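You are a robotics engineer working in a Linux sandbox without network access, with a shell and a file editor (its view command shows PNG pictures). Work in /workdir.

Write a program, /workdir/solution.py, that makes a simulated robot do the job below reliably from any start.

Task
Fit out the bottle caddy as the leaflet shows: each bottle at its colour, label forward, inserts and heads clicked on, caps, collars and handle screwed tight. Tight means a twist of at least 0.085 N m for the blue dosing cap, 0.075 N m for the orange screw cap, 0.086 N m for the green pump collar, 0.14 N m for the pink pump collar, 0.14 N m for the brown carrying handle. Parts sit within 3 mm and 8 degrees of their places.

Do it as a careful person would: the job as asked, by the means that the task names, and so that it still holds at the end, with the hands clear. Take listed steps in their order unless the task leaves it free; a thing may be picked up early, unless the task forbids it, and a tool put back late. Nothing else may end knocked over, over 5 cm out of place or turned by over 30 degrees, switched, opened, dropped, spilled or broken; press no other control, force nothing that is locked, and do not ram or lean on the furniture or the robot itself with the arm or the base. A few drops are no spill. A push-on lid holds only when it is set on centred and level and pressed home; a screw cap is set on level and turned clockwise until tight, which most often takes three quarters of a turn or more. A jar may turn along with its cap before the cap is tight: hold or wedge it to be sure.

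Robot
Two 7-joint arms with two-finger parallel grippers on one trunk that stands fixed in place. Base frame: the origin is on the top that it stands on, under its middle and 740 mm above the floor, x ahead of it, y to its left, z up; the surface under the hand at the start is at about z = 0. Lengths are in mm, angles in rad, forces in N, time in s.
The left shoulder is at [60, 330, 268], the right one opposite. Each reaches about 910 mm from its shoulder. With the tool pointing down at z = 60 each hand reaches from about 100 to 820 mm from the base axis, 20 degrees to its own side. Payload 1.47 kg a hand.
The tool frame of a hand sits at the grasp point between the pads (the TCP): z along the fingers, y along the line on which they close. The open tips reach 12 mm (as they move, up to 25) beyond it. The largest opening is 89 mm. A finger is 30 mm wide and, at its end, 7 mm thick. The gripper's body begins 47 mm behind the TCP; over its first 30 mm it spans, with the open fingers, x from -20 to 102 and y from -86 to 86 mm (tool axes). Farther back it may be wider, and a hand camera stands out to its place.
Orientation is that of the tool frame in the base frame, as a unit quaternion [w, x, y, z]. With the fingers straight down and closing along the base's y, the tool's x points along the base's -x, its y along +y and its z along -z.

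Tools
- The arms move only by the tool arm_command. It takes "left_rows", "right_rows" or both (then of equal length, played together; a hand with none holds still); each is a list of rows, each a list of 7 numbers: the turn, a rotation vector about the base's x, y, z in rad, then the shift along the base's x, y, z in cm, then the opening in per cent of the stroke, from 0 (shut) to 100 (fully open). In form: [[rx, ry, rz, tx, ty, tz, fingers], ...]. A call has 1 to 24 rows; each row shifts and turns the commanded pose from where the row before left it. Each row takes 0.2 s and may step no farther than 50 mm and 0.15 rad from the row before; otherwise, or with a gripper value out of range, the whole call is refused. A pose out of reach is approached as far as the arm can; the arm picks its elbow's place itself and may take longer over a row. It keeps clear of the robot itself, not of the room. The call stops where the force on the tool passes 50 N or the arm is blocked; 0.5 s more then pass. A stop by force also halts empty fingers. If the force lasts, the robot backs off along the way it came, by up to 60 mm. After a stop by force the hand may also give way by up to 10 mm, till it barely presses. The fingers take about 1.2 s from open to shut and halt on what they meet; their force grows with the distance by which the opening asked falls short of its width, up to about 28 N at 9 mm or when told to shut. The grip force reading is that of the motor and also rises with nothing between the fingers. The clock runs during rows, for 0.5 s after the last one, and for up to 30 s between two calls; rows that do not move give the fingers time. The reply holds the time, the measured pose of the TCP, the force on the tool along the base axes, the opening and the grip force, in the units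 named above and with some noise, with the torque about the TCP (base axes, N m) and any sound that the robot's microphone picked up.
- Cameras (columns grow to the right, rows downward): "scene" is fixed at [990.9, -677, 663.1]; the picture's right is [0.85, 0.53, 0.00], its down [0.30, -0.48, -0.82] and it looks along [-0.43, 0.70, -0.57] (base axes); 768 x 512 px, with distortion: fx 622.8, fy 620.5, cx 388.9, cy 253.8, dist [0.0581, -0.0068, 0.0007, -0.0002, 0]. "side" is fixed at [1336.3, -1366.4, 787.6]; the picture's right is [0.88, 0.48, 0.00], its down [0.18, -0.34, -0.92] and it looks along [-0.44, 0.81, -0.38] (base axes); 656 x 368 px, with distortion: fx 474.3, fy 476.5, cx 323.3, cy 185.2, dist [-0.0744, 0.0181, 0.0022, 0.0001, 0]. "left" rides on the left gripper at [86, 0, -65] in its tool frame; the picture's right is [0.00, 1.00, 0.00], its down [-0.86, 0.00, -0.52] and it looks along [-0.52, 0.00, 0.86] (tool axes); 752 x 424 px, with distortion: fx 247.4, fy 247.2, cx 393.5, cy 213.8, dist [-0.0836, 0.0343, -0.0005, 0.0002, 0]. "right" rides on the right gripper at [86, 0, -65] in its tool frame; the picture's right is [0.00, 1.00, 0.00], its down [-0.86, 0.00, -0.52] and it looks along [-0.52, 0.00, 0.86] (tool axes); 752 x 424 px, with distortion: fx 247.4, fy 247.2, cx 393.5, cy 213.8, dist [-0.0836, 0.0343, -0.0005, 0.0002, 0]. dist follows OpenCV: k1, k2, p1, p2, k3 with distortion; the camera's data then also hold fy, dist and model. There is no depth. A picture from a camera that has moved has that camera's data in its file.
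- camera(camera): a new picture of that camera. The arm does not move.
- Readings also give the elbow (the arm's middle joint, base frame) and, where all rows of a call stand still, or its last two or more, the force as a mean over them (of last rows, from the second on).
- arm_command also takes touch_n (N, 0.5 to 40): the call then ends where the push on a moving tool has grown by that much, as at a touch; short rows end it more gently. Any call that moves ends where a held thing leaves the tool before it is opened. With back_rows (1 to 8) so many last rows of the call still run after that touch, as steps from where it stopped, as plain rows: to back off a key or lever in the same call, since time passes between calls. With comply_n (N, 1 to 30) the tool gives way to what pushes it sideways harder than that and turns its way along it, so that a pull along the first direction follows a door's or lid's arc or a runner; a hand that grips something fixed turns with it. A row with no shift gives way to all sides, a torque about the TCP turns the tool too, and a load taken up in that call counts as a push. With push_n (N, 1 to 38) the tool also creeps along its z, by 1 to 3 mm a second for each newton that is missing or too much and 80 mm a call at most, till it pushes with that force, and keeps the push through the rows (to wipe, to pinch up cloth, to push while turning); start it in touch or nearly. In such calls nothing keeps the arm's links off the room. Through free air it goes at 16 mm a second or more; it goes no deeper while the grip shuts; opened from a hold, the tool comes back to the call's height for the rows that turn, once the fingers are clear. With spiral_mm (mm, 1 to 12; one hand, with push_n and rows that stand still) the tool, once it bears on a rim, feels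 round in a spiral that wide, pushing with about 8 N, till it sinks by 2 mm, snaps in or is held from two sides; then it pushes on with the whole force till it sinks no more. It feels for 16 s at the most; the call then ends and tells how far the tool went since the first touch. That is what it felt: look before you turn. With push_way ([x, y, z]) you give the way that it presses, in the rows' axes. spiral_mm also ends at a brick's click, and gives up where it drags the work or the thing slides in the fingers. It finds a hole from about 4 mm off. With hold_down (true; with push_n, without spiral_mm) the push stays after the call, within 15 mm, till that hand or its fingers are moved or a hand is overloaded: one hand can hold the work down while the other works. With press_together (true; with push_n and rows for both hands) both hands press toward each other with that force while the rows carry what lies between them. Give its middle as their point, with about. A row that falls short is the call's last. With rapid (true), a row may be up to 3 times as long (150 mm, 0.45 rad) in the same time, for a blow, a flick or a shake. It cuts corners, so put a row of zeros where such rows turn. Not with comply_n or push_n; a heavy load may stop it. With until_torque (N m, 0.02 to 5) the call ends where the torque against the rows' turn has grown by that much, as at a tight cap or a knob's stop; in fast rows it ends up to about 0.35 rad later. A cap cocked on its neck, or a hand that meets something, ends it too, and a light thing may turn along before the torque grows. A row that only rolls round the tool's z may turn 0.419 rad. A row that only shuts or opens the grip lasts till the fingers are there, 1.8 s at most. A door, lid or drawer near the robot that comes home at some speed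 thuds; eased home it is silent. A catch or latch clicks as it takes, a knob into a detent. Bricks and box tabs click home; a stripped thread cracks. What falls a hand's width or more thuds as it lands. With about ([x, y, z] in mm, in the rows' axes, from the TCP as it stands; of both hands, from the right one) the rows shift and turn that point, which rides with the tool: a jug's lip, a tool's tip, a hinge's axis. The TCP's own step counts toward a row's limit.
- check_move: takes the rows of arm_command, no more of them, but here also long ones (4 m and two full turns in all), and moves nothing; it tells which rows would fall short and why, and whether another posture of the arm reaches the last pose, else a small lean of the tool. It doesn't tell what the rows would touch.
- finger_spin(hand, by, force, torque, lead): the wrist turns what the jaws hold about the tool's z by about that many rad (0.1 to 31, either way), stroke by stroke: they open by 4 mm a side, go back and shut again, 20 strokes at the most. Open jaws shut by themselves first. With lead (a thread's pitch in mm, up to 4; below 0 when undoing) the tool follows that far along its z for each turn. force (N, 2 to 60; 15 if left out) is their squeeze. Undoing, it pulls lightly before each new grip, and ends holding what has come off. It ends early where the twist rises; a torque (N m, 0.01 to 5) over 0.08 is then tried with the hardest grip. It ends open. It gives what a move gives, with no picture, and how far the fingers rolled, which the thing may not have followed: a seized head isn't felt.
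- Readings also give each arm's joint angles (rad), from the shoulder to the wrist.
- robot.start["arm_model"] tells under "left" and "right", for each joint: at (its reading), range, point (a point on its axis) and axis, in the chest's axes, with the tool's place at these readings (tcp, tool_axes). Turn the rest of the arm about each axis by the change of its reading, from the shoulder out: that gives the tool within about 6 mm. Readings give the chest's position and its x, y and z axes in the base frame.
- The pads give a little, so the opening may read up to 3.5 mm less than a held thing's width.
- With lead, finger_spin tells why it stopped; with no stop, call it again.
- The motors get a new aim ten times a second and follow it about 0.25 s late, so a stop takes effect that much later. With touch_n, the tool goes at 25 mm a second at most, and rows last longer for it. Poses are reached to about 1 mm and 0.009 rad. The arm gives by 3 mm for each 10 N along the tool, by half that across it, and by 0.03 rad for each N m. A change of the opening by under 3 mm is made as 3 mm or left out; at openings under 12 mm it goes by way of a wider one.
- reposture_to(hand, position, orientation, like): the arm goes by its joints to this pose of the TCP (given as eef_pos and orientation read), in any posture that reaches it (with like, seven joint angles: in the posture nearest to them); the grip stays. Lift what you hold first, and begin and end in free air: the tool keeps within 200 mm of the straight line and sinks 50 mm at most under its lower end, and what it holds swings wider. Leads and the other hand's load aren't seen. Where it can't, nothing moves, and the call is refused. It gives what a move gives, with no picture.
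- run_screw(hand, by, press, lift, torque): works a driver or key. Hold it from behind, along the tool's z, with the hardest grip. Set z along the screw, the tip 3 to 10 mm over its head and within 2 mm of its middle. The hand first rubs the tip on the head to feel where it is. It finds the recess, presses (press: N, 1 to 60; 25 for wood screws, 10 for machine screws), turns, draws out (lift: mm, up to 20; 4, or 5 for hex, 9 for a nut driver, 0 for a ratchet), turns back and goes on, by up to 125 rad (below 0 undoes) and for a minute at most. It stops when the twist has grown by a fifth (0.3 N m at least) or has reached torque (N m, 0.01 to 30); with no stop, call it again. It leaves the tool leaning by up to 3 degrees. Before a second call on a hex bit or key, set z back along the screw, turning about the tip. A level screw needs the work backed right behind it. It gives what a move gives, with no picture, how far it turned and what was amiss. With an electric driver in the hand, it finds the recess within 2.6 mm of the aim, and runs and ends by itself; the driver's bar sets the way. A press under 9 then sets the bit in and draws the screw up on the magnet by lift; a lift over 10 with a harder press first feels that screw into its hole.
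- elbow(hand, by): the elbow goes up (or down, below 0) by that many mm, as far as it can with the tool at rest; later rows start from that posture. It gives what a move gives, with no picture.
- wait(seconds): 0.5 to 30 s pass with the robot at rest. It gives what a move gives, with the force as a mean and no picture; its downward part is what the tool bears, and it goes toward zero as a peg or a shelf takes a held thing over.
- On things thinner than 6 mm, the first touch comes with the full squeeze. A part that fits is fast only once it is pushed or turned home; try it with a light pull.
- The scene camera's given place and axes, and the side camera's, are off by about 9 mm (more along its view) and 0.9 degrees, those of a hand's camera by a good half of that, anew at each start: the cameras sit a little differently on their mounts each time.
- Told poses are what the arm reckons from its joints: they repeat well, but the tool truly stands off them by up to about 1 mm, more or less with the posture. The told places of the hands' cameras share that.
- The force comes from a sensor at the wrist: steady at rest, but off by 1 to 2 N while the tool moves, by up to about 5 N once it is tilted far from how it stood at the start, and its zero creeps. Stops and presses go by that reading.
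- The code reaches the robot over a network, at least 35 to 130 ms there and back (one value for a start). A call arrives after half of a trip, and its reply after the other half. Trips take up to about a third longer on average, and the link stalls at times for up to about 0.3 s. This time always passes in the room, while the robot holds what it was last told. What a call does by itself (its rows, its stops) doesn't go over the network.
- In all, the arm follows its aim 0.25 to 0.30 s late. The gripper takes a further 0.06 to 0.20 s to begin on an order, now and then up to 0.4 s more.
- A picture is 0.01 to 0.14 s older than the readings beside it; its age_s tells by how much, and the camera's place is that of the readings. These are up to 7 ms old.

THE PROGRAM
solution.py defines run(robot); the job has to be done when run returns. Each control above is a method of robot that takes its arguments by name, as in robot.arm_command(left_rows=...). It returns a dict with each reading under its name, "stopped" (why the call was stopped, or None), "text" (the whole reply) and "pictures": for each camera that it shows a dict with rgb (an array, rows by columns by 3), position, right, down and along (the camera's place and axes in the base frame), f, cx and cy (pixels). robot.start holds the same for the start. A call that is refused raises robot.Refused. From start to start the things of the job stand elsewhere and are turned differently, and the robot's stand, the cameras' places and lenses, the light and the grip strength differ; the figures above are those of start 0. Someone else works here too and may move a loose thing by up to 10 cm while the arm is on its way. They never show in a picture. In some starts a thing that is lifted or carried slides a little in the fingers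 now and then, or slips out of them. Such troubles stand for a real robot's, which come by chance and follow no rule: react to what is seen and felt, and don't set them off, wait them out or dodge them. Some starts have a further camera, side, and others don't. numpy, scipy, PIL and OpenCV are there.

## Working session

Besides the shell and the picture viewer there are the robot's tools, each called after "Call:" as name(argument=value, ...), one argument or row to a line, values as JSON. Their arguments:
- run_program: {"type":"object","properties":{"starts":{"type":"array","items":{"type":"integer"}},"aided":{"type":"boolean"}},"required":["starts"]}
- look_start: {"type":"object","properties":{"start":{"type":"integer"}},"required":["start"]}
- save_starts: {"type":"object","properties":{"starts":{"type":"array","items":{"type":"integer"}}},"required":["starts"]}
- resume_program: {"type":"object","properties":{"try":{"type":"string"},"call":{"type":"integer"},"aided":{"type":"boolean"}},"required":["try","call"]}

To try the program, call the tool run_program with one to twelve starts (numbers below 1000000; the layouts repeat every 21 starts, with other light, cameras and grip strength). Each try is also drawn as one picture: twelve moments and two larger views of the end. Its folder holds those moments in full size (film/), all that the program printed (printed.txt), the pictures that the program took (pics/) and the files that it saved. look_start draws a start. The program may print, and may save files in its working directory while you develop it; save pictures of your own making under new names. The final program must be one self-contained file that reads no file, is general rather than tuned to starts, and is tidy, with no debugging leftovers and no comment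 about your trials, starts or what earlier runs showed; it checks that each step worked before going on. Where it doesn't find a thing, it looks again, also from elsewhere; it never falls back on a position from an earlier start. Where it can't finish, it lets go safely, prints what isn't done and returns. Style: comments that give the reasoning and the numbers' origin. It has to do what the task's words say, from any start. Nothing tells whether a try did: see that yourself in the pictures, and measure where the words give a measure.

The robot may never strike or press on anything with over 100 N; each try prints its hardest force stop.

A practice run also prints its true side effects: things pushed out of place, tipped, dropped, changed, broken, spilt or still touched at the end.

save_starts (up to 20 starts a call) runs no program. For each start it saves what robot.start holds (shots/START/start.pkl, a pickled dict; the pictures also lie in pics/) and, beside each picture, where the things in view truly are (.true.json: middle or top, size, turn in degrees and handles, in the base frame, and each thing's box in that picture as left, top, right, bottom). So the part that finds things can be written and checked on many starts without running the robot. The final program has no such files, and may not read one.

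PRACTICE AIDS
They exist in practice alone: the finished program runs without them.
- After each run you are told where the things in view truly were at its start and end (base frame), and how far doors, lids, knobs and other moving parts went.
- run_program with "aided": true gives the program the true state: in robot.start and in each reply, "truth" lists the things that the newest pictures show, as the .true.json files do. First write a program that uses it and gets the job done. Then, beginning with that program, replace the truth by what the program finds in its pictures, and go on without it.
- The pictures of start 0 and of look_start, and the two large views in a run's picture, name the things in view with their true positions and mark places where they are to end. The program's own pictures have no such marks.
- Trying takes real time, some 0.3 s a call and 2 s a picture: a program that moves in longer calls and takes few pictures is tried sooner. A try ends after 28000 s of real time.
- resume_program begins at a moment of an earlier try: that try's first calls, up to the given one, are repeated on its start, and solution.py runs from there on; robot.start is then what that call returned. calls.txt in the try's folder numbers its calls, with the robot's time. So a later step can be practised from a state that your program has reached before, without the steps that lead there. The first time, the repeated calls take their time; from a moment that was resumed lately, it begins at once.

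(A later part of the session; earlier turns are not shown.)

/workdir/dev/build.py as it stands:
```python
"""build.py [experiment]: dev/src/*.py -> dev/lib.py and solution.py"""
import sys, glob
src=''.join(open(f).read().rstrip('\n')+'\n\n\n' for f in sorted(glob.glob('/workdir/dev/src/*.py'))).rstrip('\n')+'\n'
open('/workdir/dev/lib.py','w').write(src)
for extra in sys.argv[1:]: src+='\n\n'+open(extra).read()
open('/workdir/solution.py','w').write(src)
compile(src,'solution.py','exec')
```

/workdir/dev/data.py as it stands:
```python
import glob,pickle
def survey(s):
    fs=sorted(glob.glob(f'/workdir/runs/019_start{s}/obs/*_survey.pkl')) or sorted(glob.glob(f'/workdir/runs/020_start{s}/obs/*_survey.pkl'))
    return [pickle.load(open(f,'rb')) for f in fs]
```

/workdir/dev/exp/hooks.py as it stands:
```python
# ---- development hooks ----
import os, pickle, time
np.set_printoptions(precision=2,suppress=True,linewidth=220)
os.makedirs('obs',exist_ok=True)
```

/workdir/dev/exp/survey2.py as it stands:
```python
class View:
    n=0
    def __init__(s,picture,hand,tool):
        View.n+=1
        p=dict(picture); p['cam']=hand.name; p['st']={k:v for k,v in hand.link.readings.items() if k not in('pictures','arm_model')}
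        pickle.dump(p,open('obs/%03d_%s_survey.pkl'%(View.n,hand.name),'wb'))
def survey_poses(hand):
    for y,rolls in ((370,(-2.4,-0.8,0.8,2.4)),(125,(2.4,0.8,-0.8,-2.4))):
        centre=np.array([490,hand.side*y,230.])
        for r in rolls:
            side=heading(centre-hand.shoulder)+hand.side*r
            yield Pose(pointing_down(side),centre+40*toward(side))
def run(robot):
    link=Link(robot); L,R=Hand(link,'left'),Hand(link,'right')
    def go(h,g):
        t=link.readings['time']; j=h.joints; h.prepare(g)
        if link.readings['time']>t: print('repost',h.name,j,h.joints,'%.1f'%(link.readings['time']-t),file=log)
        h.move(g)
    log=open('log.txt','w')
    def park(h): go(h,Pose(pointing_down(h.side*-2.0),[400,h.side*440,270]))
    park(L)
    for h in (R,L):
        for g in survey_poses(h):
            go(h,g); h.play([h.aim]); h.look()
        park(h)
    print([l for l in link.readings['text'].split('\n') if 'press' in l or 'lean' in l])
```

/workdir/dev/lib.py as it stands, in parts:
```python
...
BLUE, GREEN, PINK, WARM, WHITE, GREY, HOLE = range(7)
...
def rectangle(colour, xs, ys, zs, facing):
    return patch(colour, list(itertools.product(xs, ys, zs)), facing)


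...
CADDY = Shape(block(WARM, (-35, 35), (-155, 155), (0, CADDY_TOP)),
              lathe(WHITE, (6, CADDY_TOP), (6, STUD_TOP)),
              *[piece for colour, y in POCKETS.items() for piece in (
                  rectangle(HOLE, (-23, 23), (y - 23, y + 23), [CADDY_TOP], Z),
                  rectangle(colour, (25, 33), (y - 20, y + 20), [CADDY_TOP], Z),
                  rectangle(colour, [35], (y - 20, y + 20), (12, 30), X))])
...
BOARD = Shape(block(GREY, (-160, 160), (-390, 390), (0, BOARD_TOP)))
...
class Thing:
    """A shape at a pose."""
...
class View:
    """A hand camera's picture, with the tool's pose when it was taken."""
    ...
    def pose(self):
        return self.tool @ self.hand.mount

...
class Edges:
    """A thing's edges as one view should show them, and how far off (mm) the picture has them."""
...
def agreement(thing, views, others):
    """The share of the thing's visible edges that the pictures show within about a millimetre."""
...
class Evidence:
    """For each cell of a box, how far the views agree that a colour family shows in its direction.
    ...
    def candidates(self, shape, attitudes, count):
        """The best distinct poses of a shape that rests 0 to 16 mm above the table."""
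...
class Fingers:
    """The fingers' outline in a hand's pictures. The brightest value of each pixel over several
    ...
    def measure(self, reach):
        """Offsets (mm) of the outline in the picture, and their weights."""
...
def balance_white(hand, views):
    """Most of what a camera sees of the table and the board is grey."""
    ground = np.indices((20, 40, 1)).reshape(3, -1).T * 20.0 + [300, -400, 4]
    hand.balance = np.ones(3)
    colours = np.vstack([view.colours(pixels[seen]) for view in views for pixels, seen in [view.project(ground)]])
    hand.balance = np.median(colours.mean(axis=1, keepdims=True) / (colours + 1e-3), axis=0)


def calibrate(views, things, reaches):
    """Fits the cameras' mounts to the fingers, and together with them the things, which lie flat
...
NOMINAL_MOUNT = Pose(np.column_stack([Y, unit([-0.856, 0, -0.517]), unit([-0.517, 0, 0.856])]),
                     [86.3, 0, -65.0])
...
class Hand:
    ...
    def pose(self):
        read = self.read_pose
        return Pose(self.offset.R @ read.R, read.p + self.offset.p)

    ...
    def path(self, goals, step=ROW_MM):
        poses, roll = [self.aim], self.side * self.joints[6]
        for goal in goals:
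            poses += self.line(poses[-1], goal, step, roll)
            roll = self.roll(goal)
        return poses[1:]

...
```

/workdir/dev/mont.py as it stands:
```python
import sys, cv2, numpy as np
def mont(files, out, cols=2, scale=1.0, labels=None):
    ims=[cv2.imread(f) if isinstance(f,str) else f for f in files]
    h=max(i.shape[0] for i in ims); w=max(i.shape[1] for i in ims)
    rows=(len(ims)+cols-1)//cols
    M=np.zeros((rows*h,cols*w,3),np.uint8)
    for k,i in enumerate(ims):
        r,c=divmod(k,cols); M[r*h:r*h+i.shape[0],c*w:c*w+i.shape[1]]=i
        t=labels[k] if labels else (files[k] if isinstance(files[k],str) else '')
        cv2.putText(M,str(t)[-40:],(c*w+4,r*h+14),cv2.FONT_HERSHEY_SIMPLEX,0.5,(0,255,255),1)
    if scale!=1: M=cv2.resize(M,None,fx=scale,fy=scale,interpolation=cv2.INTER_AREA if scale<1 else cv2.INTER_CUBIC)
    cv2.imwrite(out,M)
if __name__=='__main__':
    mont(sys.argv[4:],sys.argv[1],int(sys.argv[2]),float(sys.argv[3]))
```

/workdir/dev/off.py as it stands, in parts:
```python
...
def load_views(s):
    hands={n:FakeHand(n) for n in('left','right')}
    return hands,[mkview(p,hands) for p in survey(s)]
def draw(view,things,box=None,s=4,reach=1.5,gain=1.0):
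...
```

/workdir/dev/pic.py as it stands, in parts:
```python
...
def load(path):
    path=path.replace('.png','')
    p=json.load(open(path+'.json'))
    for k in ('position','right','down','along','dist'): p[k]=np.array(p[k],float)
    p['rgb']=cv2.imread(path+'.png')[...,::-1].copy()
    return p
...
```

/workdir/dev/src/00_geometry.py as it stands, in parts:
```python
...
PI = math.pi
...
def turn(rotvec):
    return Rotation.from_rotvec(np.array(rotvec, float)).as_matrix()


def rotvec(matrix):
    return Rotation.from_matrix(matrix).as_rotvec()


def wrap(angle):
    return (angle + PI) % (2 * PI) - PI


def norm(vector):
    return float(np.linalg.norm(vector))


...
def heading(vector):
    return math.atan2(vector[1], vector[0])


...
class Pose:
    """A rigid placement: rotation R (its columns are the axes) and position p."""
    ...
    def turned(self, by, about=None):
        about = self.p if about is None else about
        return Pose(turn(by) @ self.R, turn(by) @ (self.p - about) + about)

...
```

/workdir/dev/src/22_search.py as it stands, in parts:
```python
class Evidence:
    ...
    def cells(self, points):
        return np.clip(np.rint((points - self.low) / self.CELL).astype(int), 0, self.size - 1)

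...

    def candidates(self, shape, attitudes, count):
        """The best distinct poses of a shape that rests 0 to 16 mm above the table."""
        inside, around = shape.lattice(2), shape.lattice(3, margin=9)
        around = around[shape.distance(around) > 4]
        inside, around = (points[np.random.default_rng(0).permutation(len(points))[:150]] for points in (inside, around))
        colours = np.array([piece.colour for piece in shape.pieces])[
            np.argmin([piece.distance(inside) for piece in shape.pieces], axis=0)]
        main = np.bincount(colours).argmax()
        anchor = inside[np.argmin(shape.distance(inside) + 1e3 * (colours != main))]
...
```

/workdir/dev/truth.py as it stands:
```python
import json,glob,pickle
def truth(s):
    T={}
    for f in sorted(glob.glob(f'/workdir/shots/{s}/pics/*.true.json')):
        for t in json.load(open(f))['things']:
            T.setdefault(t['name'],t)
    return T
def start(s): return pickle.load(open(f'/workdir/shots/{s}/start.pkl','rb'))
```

View /workdir/view/a.png

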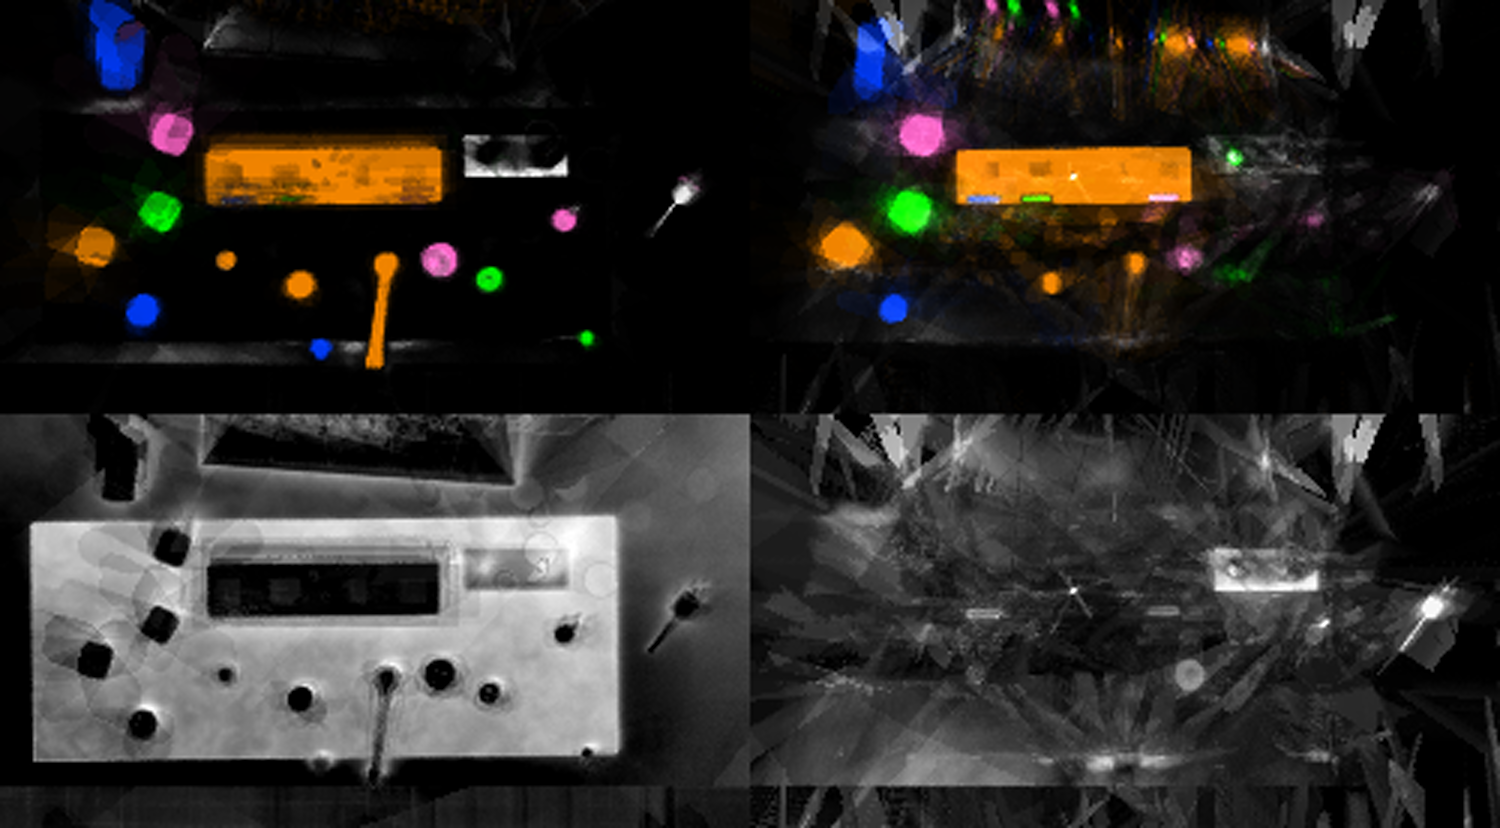

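```bash
cd /workdir; cat > /tmp/t2.py <<'E'
import sys; sys.path.insert(0,'/workdir/dev')
from off import *
def find_board(ev):
    plan=np.clip(ev.fits[GREY,:,:,1]*255,0,255).astype(np.uint8)
    dark=cv2.morphologyEx((plan>0.7*np.percentile(plan,85)).astype(np.uint8),cv2.MORPH_OPEN,np.ones((3,3)))
    cs=cv2.findContours(dark,cv2.RETR_EXTERNAL,cv2.CHAIN_APPROX_SIMPLE)[0]
    c=cv2.boxPoints(cv2.minAreaRect(max(cs,key=cv2.contourArea)))[:,::-1]*ev.CELL+ev.low[:2]
    short=min(c[1]-c[0],c[2]-c[1],key=norm)
    return Pose(turn(Z*heading(short*np.sign(short[0]))),[*c.mean(0),0]),norm(c[1]-c[0]),norm(c[2]-c[1])
for s in map(int,sys.argv[1:]):
    hands,views=load_views(s)
    for h in hands.values(): balance_white(h,[v for v in views if v.hand is h])
    calibrate(views,[],(2,1,1))
    ev=Evidence(views,(190,-500,2),(740,500,50))
    bp,a,b=find_board(ev); board=Thing('board',BOARD,bp)
    t=time.time()
    c=ev.candidates(CADDY,[turn(Z*a) for a in np.arange(0,PI,0.04)],1)
    p=c[0][1]; p.p[2]=8; t=time.time()-t
    caddy=Thing('caddy',CADDY,p)
    calibrate(views,[board,caddy],(8,5,3,2))
    sc=[]
    for k in (0,1):
        caddy.pose=caddy.pose.turned(Z*PI); sc.append((agreement(caddy,views,[board]),k,caddy.pose))
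    caddy.pose=max(sc)[2]
    calibrate(views,[board,caddy],(2,1,1))
    T=truth(s)['wooden bottle caddy']
    print(s,'board %.0f %.0f'%(a,b),board.pose.p[:2]-bp.p[:2],'%.2f'%agreement(board,views,[caddy]),'caddy %.2f %.2f'%(sc[0][0],sc[1][0]),caddy.pose.p[:2]-T['centre'][:2],'%.1f'%np.degrees(wrap(heading(caddy.pose.R[:,1])-np.radians(T['yaw']))),'t%.1f'%t,
      *[np.r_[h.mount.p-NOMINAL_MOUNT.p,np.degrees(rotvec(h.mount.R@NOMINAL_MOUNT.R.T))].round(1) for h in hands.values()])
    pickle.dump(({n:(h.mount,h.balance) for n,h in hands.items()},board.pose,caddy.pose),open(f'/tmp/cal{s}.pkl','wb'))
E
(python /tmp/t2.py 0 1 2 3 4 5 > /tmp/o1 2>&1 & python /tmp/t2.py 6 7 8 9 10 > /tmp/o2 2>&1; wait); cat /tmp/o1 /tmp/o2
```

```text
0 board 792 320 [ 0.69 -0.54] 0.35 caddy 0.49 0.59 [ 0.99 -0.59] 0.4 t11.1 [ 4.2  2.2 -2.9  0.1 -0.3 -0.2] [ 3.2 -0.8 -6.9 -0.1  0.   0.1]
1 board 780 348 [ 2.59 -1.4 ] 0.25 caddy 0.04 0.04 [-27.38   3.31] 171.4 t12.8 [ 1.7  1.4 -3.   0.  -0.1 -0.9] [ 0.3 -6.8  0.9  0.4 -0.5  0.1]
2 board 780 316 [-1.05 -3.82] 0.29 caddy 0.49 0.57 [1.2  0.56] -0.2 t12.9 [-0.7 -0.7  2.1 -0.4  0.3  0.1] [1.1 1.5 3.2 0.  0.1 0.1]
3 board 334 789 [2.33 0.3 ] 0.21 caddy 0.14 0.13 [-11.24   0.58] -1.2 t12.1 [-2.7  3.4  3.6  0.  -0.1 -0.4] [  2.7  -0.4 -10.1  -0.2   0.1   0.1]
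4 board 780 320 [-1.46 -0.38] 0.44 caddy 0.16 0.16 [-11.96   4.26] 179.9 t10.8 [ 2.5  3.1 -0.9 -0.7  0.1  0.5] [ 1.4 -0.2  7.   0.2 -0.   0.1]
5 board 780 319 [-1.04 -0.37] 0.30 caddy 0.23 0.23 [-6.29 -0.13] -2.6 t11.6 [-2.3  2.5  1.4 -0.4 -0.3 -0.2] [ 5.4  6.1 -4.5  0.2 -0.1 -0.6]
6 board 799 327 [ 1.45 -5.45] 0.20 caddy 0.17 0.18 [-10.59  -0.49] 179.4 t11.8 [ 3.2 -2.3 -0.5  0.1 -0.5 -0.2] [-1.3 -4.7 -2.9  0.2 -0.1  0.2]
7 board 328 780 [-1.85 -0.12] 0.38 caddy 0.26 0.26 [-5.36 -0.54] -2.2 t11.8 [-2.7  3.9  5.5 -0.1  0.1 -0.2] [ 3.2  3.6  1.7 -0.3 -0.   0.5]
8 board 780 340 [-1.44 -2.12] 0.09 caddy 0.26 0.33 [-2.2   0.43] -0.7 t12.5 [-2.  -0.5 11.3  0.1 -0.3  0.1] [ 0.2 -5.6  5.6 -0.3 -0.5  0.1]
9 board 780 320 [ 1.44 -0.83] 0.32 caddy 0.46 0.51 [0.02 0.38] -0.7 t12.1 [-1.8  4.9  2.9  0.  -0.4 -0.2] [-3.7  0.3  2.1 -0.1 -0.2 -0.4]
10 board 785 322 [ 0.5  -2.31] 0.37 caddy 0.23 0.24 [-6.52  0.14] 177.2 t11.9 [-0.3  1.4  5.7 -0.1  0.2 -0.4] [-1.2 -1.6  5.4  0.5 -0.1 -0.2]
```

```bash
cd /workdir; python - <<'E'
p='/workdir/dev/src/22_search.py'; s=open(p).read()
s=s.replace('''    def candidates(self''','''    def rectangle(self, shape, colour, foot, yaws):
        """The pose of a box that stands at a known height: where the level of its top has the
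        colour just inside its border and not just outside."""
        plan = self.fits[colour, :, :, self.cells(Z * (foot + shape.pieces[0].corners[:, 2].max() - 2))[2]]
        span = math.ceil(shape.radius / self.CELL) + 3
        grid = (np.indices((2 * span + 1, 2 * span + 1, 1)).reshape(3, -1).T - [span, span, 0]) * self.CELL
        found = []
        for yaw in yaws:
            outside = (np.abs(grid @ turn(Z * yaw)) - shape.high)[:, :2].max(axis=1)
            kernel = (-outside * np.exp(-(outside / 7) ** 2)).reshape(2 * span + 1, -1).astype(np.float32)
            scores = cv2.filter2D(plan, -1, kernel, borderType=cv2.BORDER_REPLICATE)
            cell = np.unravel_index(scores.argmax(), scores.shape)
            found.append((scores.max(), yaw, *(np.array(cell) * self.CELL + self.low[:2])))
        _, yaw, x, y = max(found)
        return Pose(turn(Z * yaw), [x, y, foot])

    def candidates(self''')
open(p,'w').write(s)
E
python dev/build.py dev/exp/hooks.py dev/exp/survey2.py
cat > /tmp/t2.py <<'E'
import sys; sys.path.insert(0,'/workdir/dev')
from off import *
for s in map(int,sys.argv[1:]):
    hands,views=load_views(s)
    for h in hands.values(): balance_white(h,[v for v in views if v.hand is h])
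    calibrate(views,[],(2,1,1))
    ev=Evidence(views,(190,-520,2),(740,520,50))
    t=time.time()
    bp=ev.rectangle(BOARD,GREY,0,np.arange(-0.2,0.2,0.01)); board=Thing('board',BOARD,bp)
    p=ev.rectangle(CADDY,WARM,8,np.arange(0,PI,0.025)); t=time.time()-t
    caddy=Thing('caddy',CADDY,p)
    calibrate(views,[board,caddy],(6,4,3,2))
    sc=[]
    for k in (0,1):
        caddy.pose=caddy.pose.turned(Z*PI); sc.append((agreement(caddy,views,[board]),k,caddy.pose))
    caddy.pose=max(sc)[2]
    calibrate(views,[board,caddy],(2,1,1))
    T=truth(s)['wooden bottle caddy']
    print(s,'board',board.pose.p[:2]-bp.p[:2],'%.2f'%agreement(board,views,[caddy]),'caddy %.2f %.2f'%(sc[0][0],sc[1][0]),caddy.pose.p[:2]-p.p[:2],caddy.pose.p[:2]-T['centre'][:2],'%.1f'%np.degrees(wrap(heading(caddy.pose.R[:,1])-np.radians(T['yaw']))),'t%.1f'%t,
      *[np.r_[h.mount.p-NOMINAL_MOUNT.p,np.degrees(rotvec(h.mount.R@NOMINAL_MOUNT.R.T))].round(1) for h in hands.values()])
    pickle.dump(({n:(h.mount,h.balance) for n,h in hands.items()},board.pose,caddy.pose),open(f'/tmp/cal{s}.pkl','wb'))
E
cat >> dev/off.py <<'E'
def calibrated(s):
    hands,views=load_views(s); m,b,c=pickle.load(open(f'/tmp/cal{s}.pkl','rb'))
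    for n,h in hands.items(): h.mount,h.balance=m[n]
    return hands,views,Thing('board',BOARD,b),Thing('caddy',CADDY,c)
E
(python /tmp/t2.py 0 1 2 3 4 5 > /tmp/o1 2>&1 & python /tmp/t2.py 6 7 8 9 10 > /tmp/o2 2>&1; wait); cat /tmp/o1 /tmp/o2
python - <<'E'
import sys; sys.path.insert(0,'/workdir/dev')
from off import *
hands,views,board,caddy=calibrated(0)
mont([draw(views[k],[board,caddy],(100,0,650,330),3) for k in (13,)]+[draw(views[k],[board,caddy],(200,0,750,200),3) for k in (7,)],'view/a.png',1,1,labels=['',''])
E
```

```text
0 board [ 0.64 -0.54] 0.34 caddy 0.49 0.59 [ 0.98 -0.61] [ 0.98 -0.61] 0.4 t0.6 [ 4.2  2.2 -2.9  0.1 -0.2 -0.2] [ 3.2 -0.8 -6.8 -0.1  0.   0.1]
1 board [-2.09 -2.75] 0.30 caddy 0.48 0.51 [-0.33  1.95] [ 0.67 -0.05] -0.1 t0.6 [ 1.6  0.5 -3.2 -0.  -0.1 -1.3] [ 0.1 -7.   0.3  0.4 -0.2  0. ]
2 board [-0.71 -1.58] 0.36 caddy 0.36 0.40 [-2.17  1.73] [1.83 0.73] -0.5 t0.6 [-0.6 -0.7  2.4 -0.4  0.2  0.1] [ 1.3  1.7  3.5 -0.1 -0.1  0.2]
3 board [-0.41  0.65] 0.32 caddy 0.41 0.45 [1.7  1.44] [-0.3   0.44] -0.3 t0.6 [-2.6  3.3  3.6  0.1 -0.  -0.5] [  2.7  -0.5 -10.1  -0.1   0.2   0. ]
4 board [-1.36  1.12] 0.40 caddy 0.62 0.58 [0.55 1.01] [0.55 0.01] 0.5 t0.6 [ 2.5  3.1 -1.  -0.7  0.1  0.5] [ 1.4 -0.2  6.8  0.3 -0.   0.1]
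5 board [-1.12  0.25] 0.28 caddy 0.43 0.48 [-0.7   1.74] [ 0.3  -0.26] 0.1 t0.5 [-2.5  2.5  1.6 -0.3 -0.3 -0.2] [ 5.5  6.5 -4.3  0.3 -0.1 -0.4]
6 board [-0.49 -2.13] 0.30 caddy 0.50 0.53 [3.16 1.27] [ 0.16 -0.73] -0.0 t0.6 [ 3.2 -2.  -0.8  0.1 -0.4 -0. ] [-1.2 -4.6 -3.1  0.3 -0.   0.2]
7 board [ 1.3  -2.08] 0.31 caddy 0.48 0.54 [-1.35  0.74] [-0.35 -1.26] -0.0 t0.6 [-2.6  3.7  5.6 -0.1  0.  -0.3] [ 3.2  3.5  1.4 -0.3  0.1  0.4]
8 board [-1.03 -0.16] 0.25 caddy 0.51 0.64 [-0.08  0.15] [-0.08  0.15] 0.2 t0.6 [-2.  -0.3 11.1  0.1 -0.2  0.2] [ 0.2 -5.5  5.4 -0.4 -0.4  0.2]
9 board [ 0.55 -2.17] 0.29 caddy 0.44 0.49 [0.71 1.35] [-0.29  0.35] -0.8 t0.6 [-1.9  4.7  2.7 -0.1 -0.3 -0.3] [-3.7  0.2  2.1 -0.1 -0.2 -0.5]
10 board [-0.08 -1.45] 0.31 caddy 0.50 0.55 [0.68 1.11] [-0.32  0.11] -0.1 t0.6 [-0.4  1.4  5.5 -0.2  0.2 -0.4] [-1.3 -1.7  5.4  0.5 -0.  -0.3]
```

View /workdir/view/a.png

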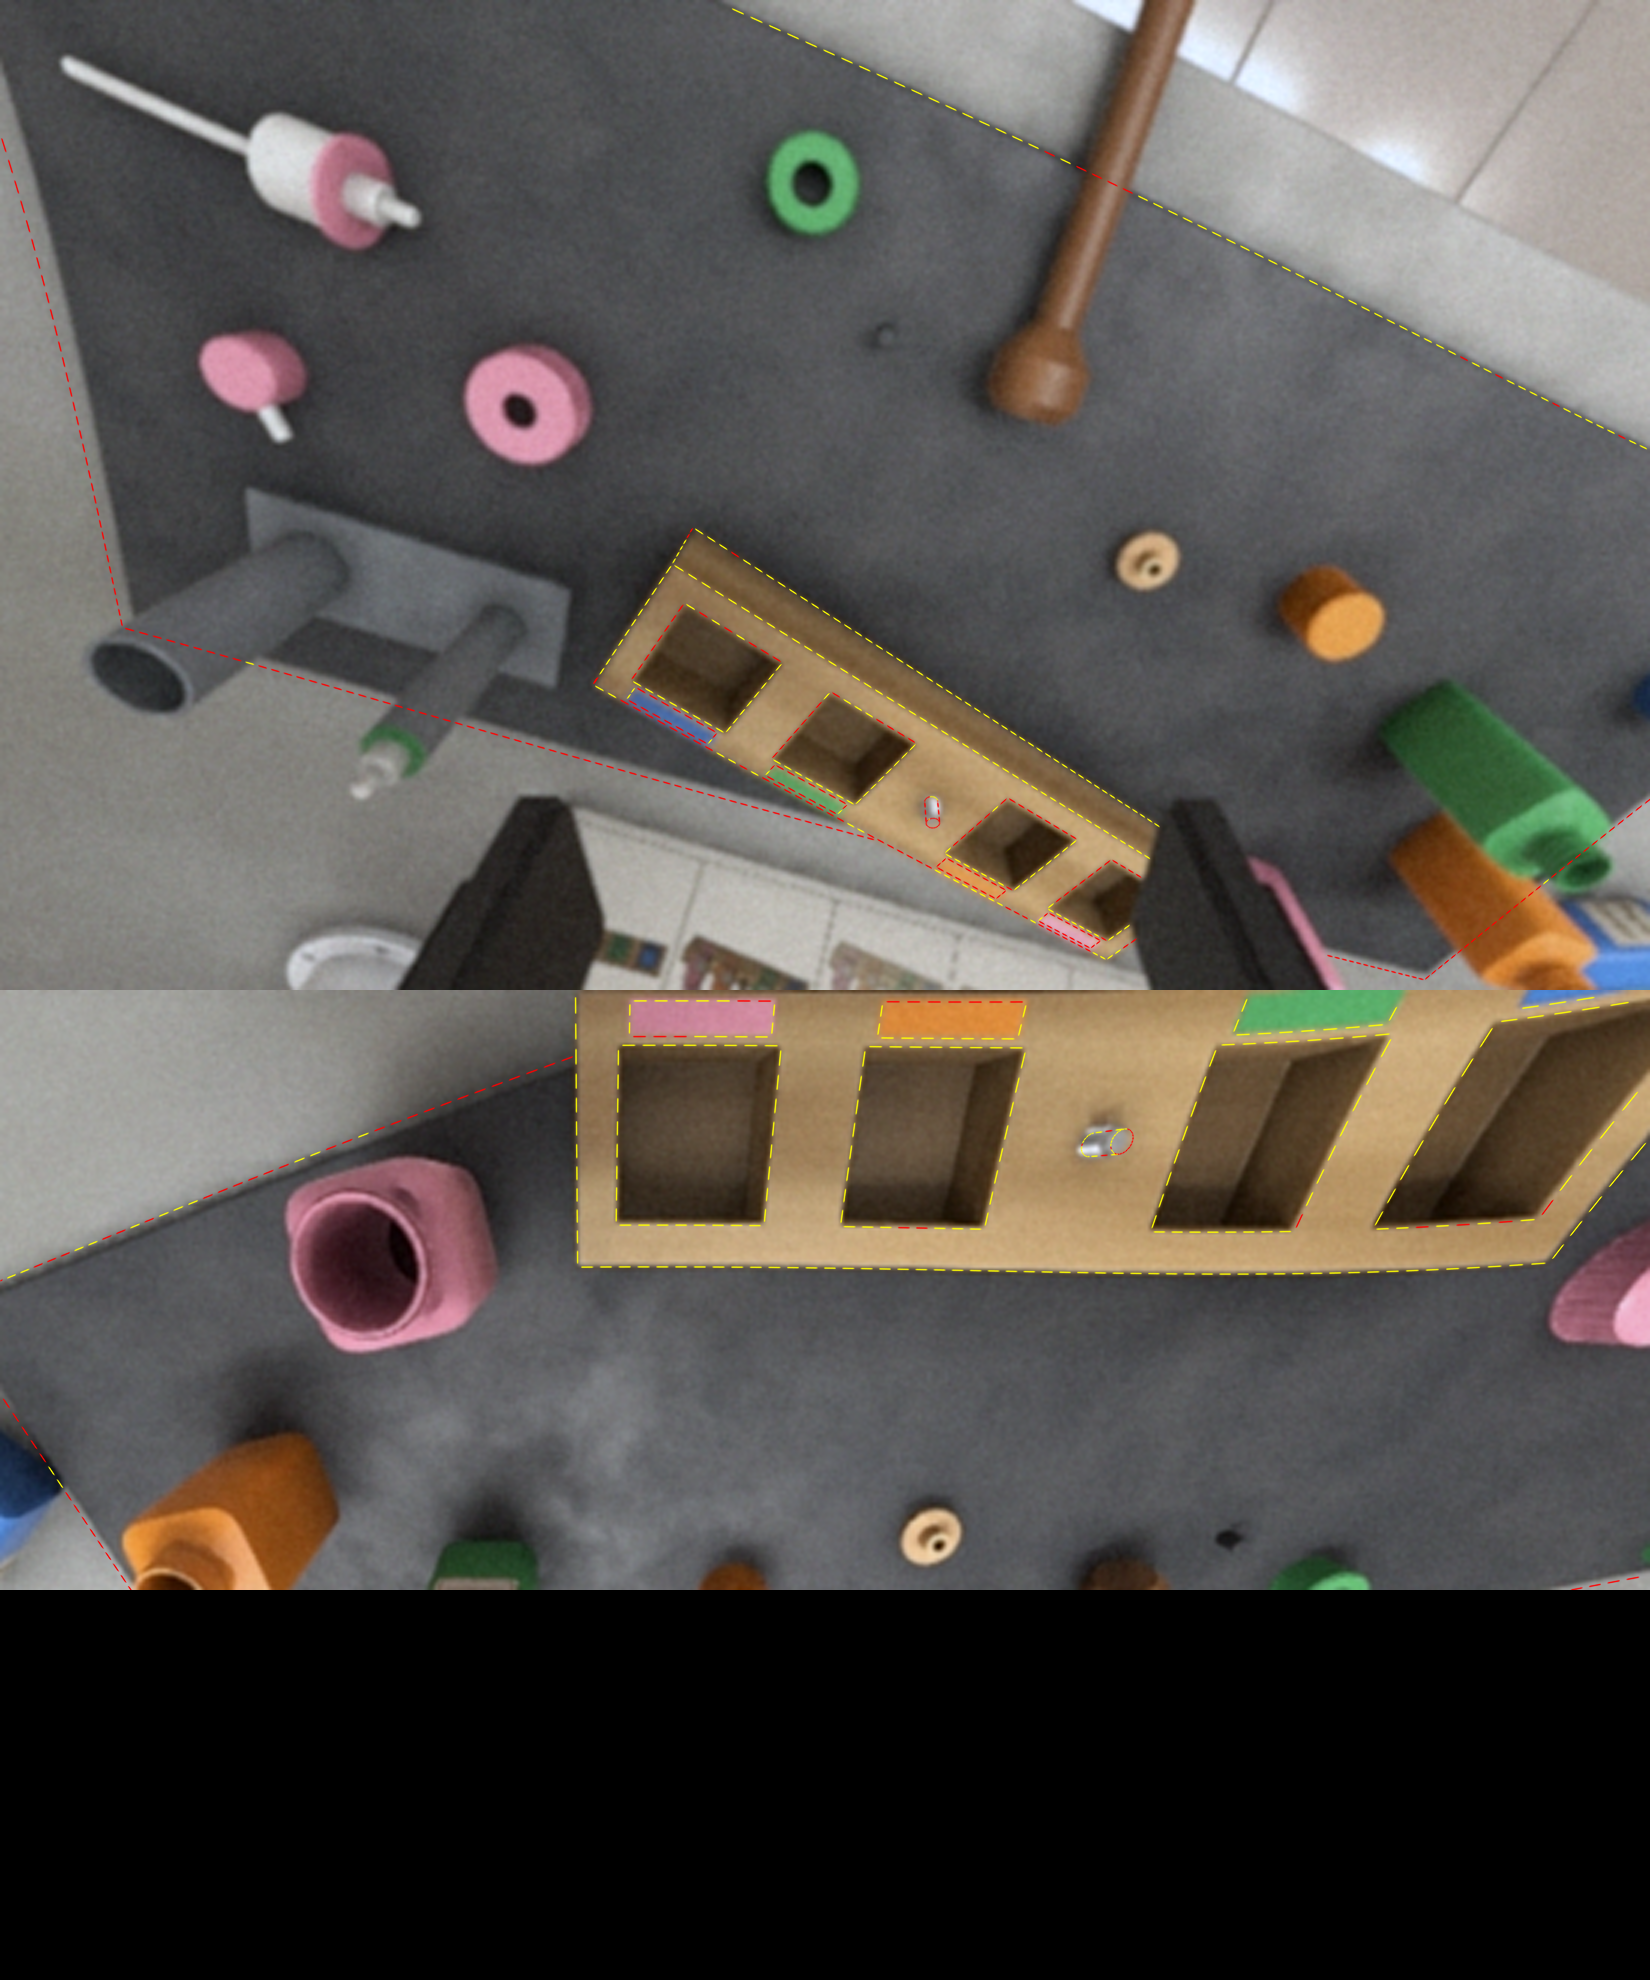

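```bash
cd /workdir; cat > /tmp/t3.py <<'E'
import sys; sys.path.insert(0,'/workdir/dev')
from off import *
import collections
G=float(sys.argv[1])
old=View.profiles
def prof(self,*a):
    c,o,s=old(self,*a); return c,o,s
oldstrong=lib.strongest
if G!=1:
    # refine in linear light
    def prof(self,*a):
        c,o,s=old(self,*a); lib._lin=c**G; return c,o,s
    def strongest(strength,gate,offsets,spread):
        f,cl=oldstrong(strength,gate,offsets,spread)
        c=lib._lin; st=np.linalg.norm(c[:,6:-2]-c[:,2:-6],axis=2)
        f2,_=oldstrong(st,(np.abs(offsets-f[:,None])<1.1)*1.,offsets,spread*100)
        return np.where(np.abs(f2-f)<1.3,f2,f),cl
    lib.strongest=strongest
View.profiles=prof
for s in range(11):
    hands,views,board,caddy=calibrated(s)
    calibrate(views,[board,caddy],(2,1.5,1))
    out=[]
    for h in hands.values():
        acc=collections.defaultdict(list)
        for v in views:
          if v.hand is h:
            e=Edges(v,caddy,[board],1.5)
            if len(e.points):
              sc=0.35/np.sqrt(e.error**2-.15**2); ok=(e.clarity>.5)&e.outline
              big=(np.abs(e.local[:,0])>34.5)|(np.abs(e.local[:,1])>154)
              acc['hole']+=list((e.offset*sc)[ok&(e.local[:,13]==HOLE)]); acc['out']+=list((e.offset*sc)[ok&big&(e.local[:,13]==WARM)&(e.local[:,2]>35.5)])
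            e=Edges(v,board,[caddy],4)
            sc=0.35/np.sqrt(e.error**2-.15**2); ok=(e.clarity>.5)&e.outline&(e.local[:,2]>7)
            acc['bx']+=list((e.offset)[ok&(np.abs(e.local[:,0])>159)]); acc['by']+=list((e.offset)[ok&(np.abs(e.local[:,1])>389)])
        o,w=Fingers([v for v in views if v.hand is h]).measure(1.5)
        out.append(' '.join('%s %5.2f'%(k,np.median(a)) for k,a in acc.items())+' '+str(o.reshape(2,5,6).mean((0,2))))
    print(s,' | '.join(out))
E
(python /tmp/t3.py 1 > /tmp/o1 2>&1 & python /tmp/t3.py 2.2 > /tmp/o2 2>&1; wait); cat /tmp/o1 /tmp/o2
```

```text
0 hole -0.65 out  0.53 bx -0.17 by -2.88 [-0.26  0.16 -0.13  0.03  0.15] | bx -1.25 by -1.19 hole -0.54 out -0.04 [-0.14  0.16 -0.26  0.04  0.08]
1 bx -1.40 by -0.91 hole -0.79 out  0.22 [-0.18  0.17 -0.24 -0.02 -0.04] | hole -0.47 out -0.03 bx -0.27 by -1.47 [-0.25  0.06 -0.1   0.25 -0.1 ]
2 bx -0.05 by -1.35 hole -0.55 out  0.28 [-0.17  0.25 -0.17  0.08 -0.05] | hole -0.65 out  0.36 bx -0.42 by -2.05 [-0.2   0.14 -0.17  0.04  0.03]
3 hole -0.42 out  0.35 bx -1.20 by -1.01 [-0.11  0.19 -0.13  0.28  0.05] | bx -0.28 by -1.20 hole -0.38 out -0.46 [-0.2   0.2  -0.1   0.02  0.03]
4 hole -0.53 out  0.56 bx -0.16 by -1.27 [-0.21  0.19 -0.13  0.1   0.14] | bx -0.49 by -1.29 hole -0.39 out  0.26 [ 0.01  0.25 -0.24  0.11  0.12]
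5 bx -1.09 by -2.25 hole -0.42 out  0.41 [-0.08  0.33 -0.04  0.16 -0.09] | hole -0.09 out  0.78 bx -0.33 by -0.43 [-0.12  0.2  -0.11  0.16 -0.16]
6 bx -1.31 by -0.20 hole -0.60 out  0.09 [-0.13  0.14 -0.28  0.08  0.1 ] | hole -0.48 out  0.21 bx -1.23 by -1.51 [-0.16  0.1  -0.14  0.29  0.1 ]
7 bx -1.21 by -0.76 hole -0.16 out  0.24 [-0.11  0.15 -0.14  0.27  0.04] | hole -0.44 out  0.30 bx -0.26 by -1.38 [-0.06  0.19 -0.11  0.21  0.24]
8 hole -0.45 out -0.12 bx -1.34 by -3.07 [-0.04  0.24 -0.13  0.18 -0.04] | bx -1.69 by -1.99 hole -0.52 out  0.08 [-0.14  0.15 -0.13  0.21  0.13]
9 bx -1.56 by -0.24 hole -0.41 out -0.28 [-0.14  0.08 -0.21  0.29  0.07] | hole -0.39 out  0.62 bx -1.09 by -1.66 [-0.17  0.23 -0.11  0.18 -0.11]
10 bx -0.48 by -0.47 hole -0.56 out  0.56 [-0.21  0.1  -0.17  0.06 -0.06] | hole -0.48 out  0.44 bx -0.46 by -1.60 [-0.15  0.29 -0.13  0.14 -0.04]
0 hole -0.02 out -0.01 bx -0.10 by -2.16 [ 0.01  0.27 -0.12  0.18  0.25] | bx -1.00 by -0.30 hole  0.00 out -0.36 [ 0.09  0.22 -0.24  0.17  0.19]
1 bx -0.98 by -0.55 hole -0.01 out -0.19 [ 0.08  0.27 -0.28  0.13  0.1 ] | hole  0.14 out -0.40 bx -0.06 by -0.85 [-0.1   0.09 -0.12  0.41  0.26]
2 bx -0.03 by -0.88 hole  0.06 out -0.12 [-0.01  0.3  -0.14  0.2   0.05] | hole -0.02 out -0.27 bx -0.25 by -1.41 [ 0.01  0.25 -0.15  0.21  0.16]
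3 hole  0.08 out -0.07 bx -0.87 by -0.63 [-0.06  0.17 -0.14  0.42  0.15] | bx -0.13 by -0.69 hole  0.26 out -1.02 [-0.04  0.27 -0.14  0.15  0.15]
4 hole  0.08 out  0.10 bx -0.14 by -1.04 [-0.02  0.18 -0.18  0.22  0.22] | bx -0.47 by -1.04 hole  0.11 out -0.10 [ 0.07  0.28 -0.22  0.16  0.16]
5 bx -0.99 by -2.36 hole  0.04 out -0.08 [ 0.06  0.39 -0.03  0.19 -0.07] | hole  0.39 out  0.09 bx -0.35 by -0.04 [-0.01  0.25 -0.11  0.23 -0.02]
6 bx -0.70 by -0.18 hole  0.06 out -0.34 [ 0.05  0.12 -0.31  0.28  0.28] | hole  0.03 out -0.20 bx -0.73 by -0.81 [-0.07  0.06 -0.1   0.46  0.27]
7 bx -0.66 by -0.62 hole  0.21 out -0.08 [-0.04  0.1  -0.14  0.43  0.19] | hole  0.01 out -0.17 bx -0.01 by -0.87 [-0.01  0.21 -0.12  0.26  0.28]
8 hole  0.04 out -0.40 bx -1.09 by -2.50 [ 0.06  0.3  -0.1   0.22  0.02] | bx -1.19 by -1.50 hole  0.02 out -0.36 [ 0.02  0.25 -0.06  0.27  0.17]
9 bx -1.21 by -0.29 hole  0.08 out -0.47 [-0.07  0.06 -0.3   0.38  0.15] | hole  0.06 out  0.18 bx -0.94 by -1.25 [-0.01  0.34 -0.07  0.24 -0.08]
10 bx -0.38 by -0.02 hole -0.01 out -0.11 [ 0.02  0.19 -0.21  0.21  0.06] | hole  0.01 out -0.08 bx -0.20 by -0.88 [ 0.04  0.33 -0.13  0.21  0.  ]
```

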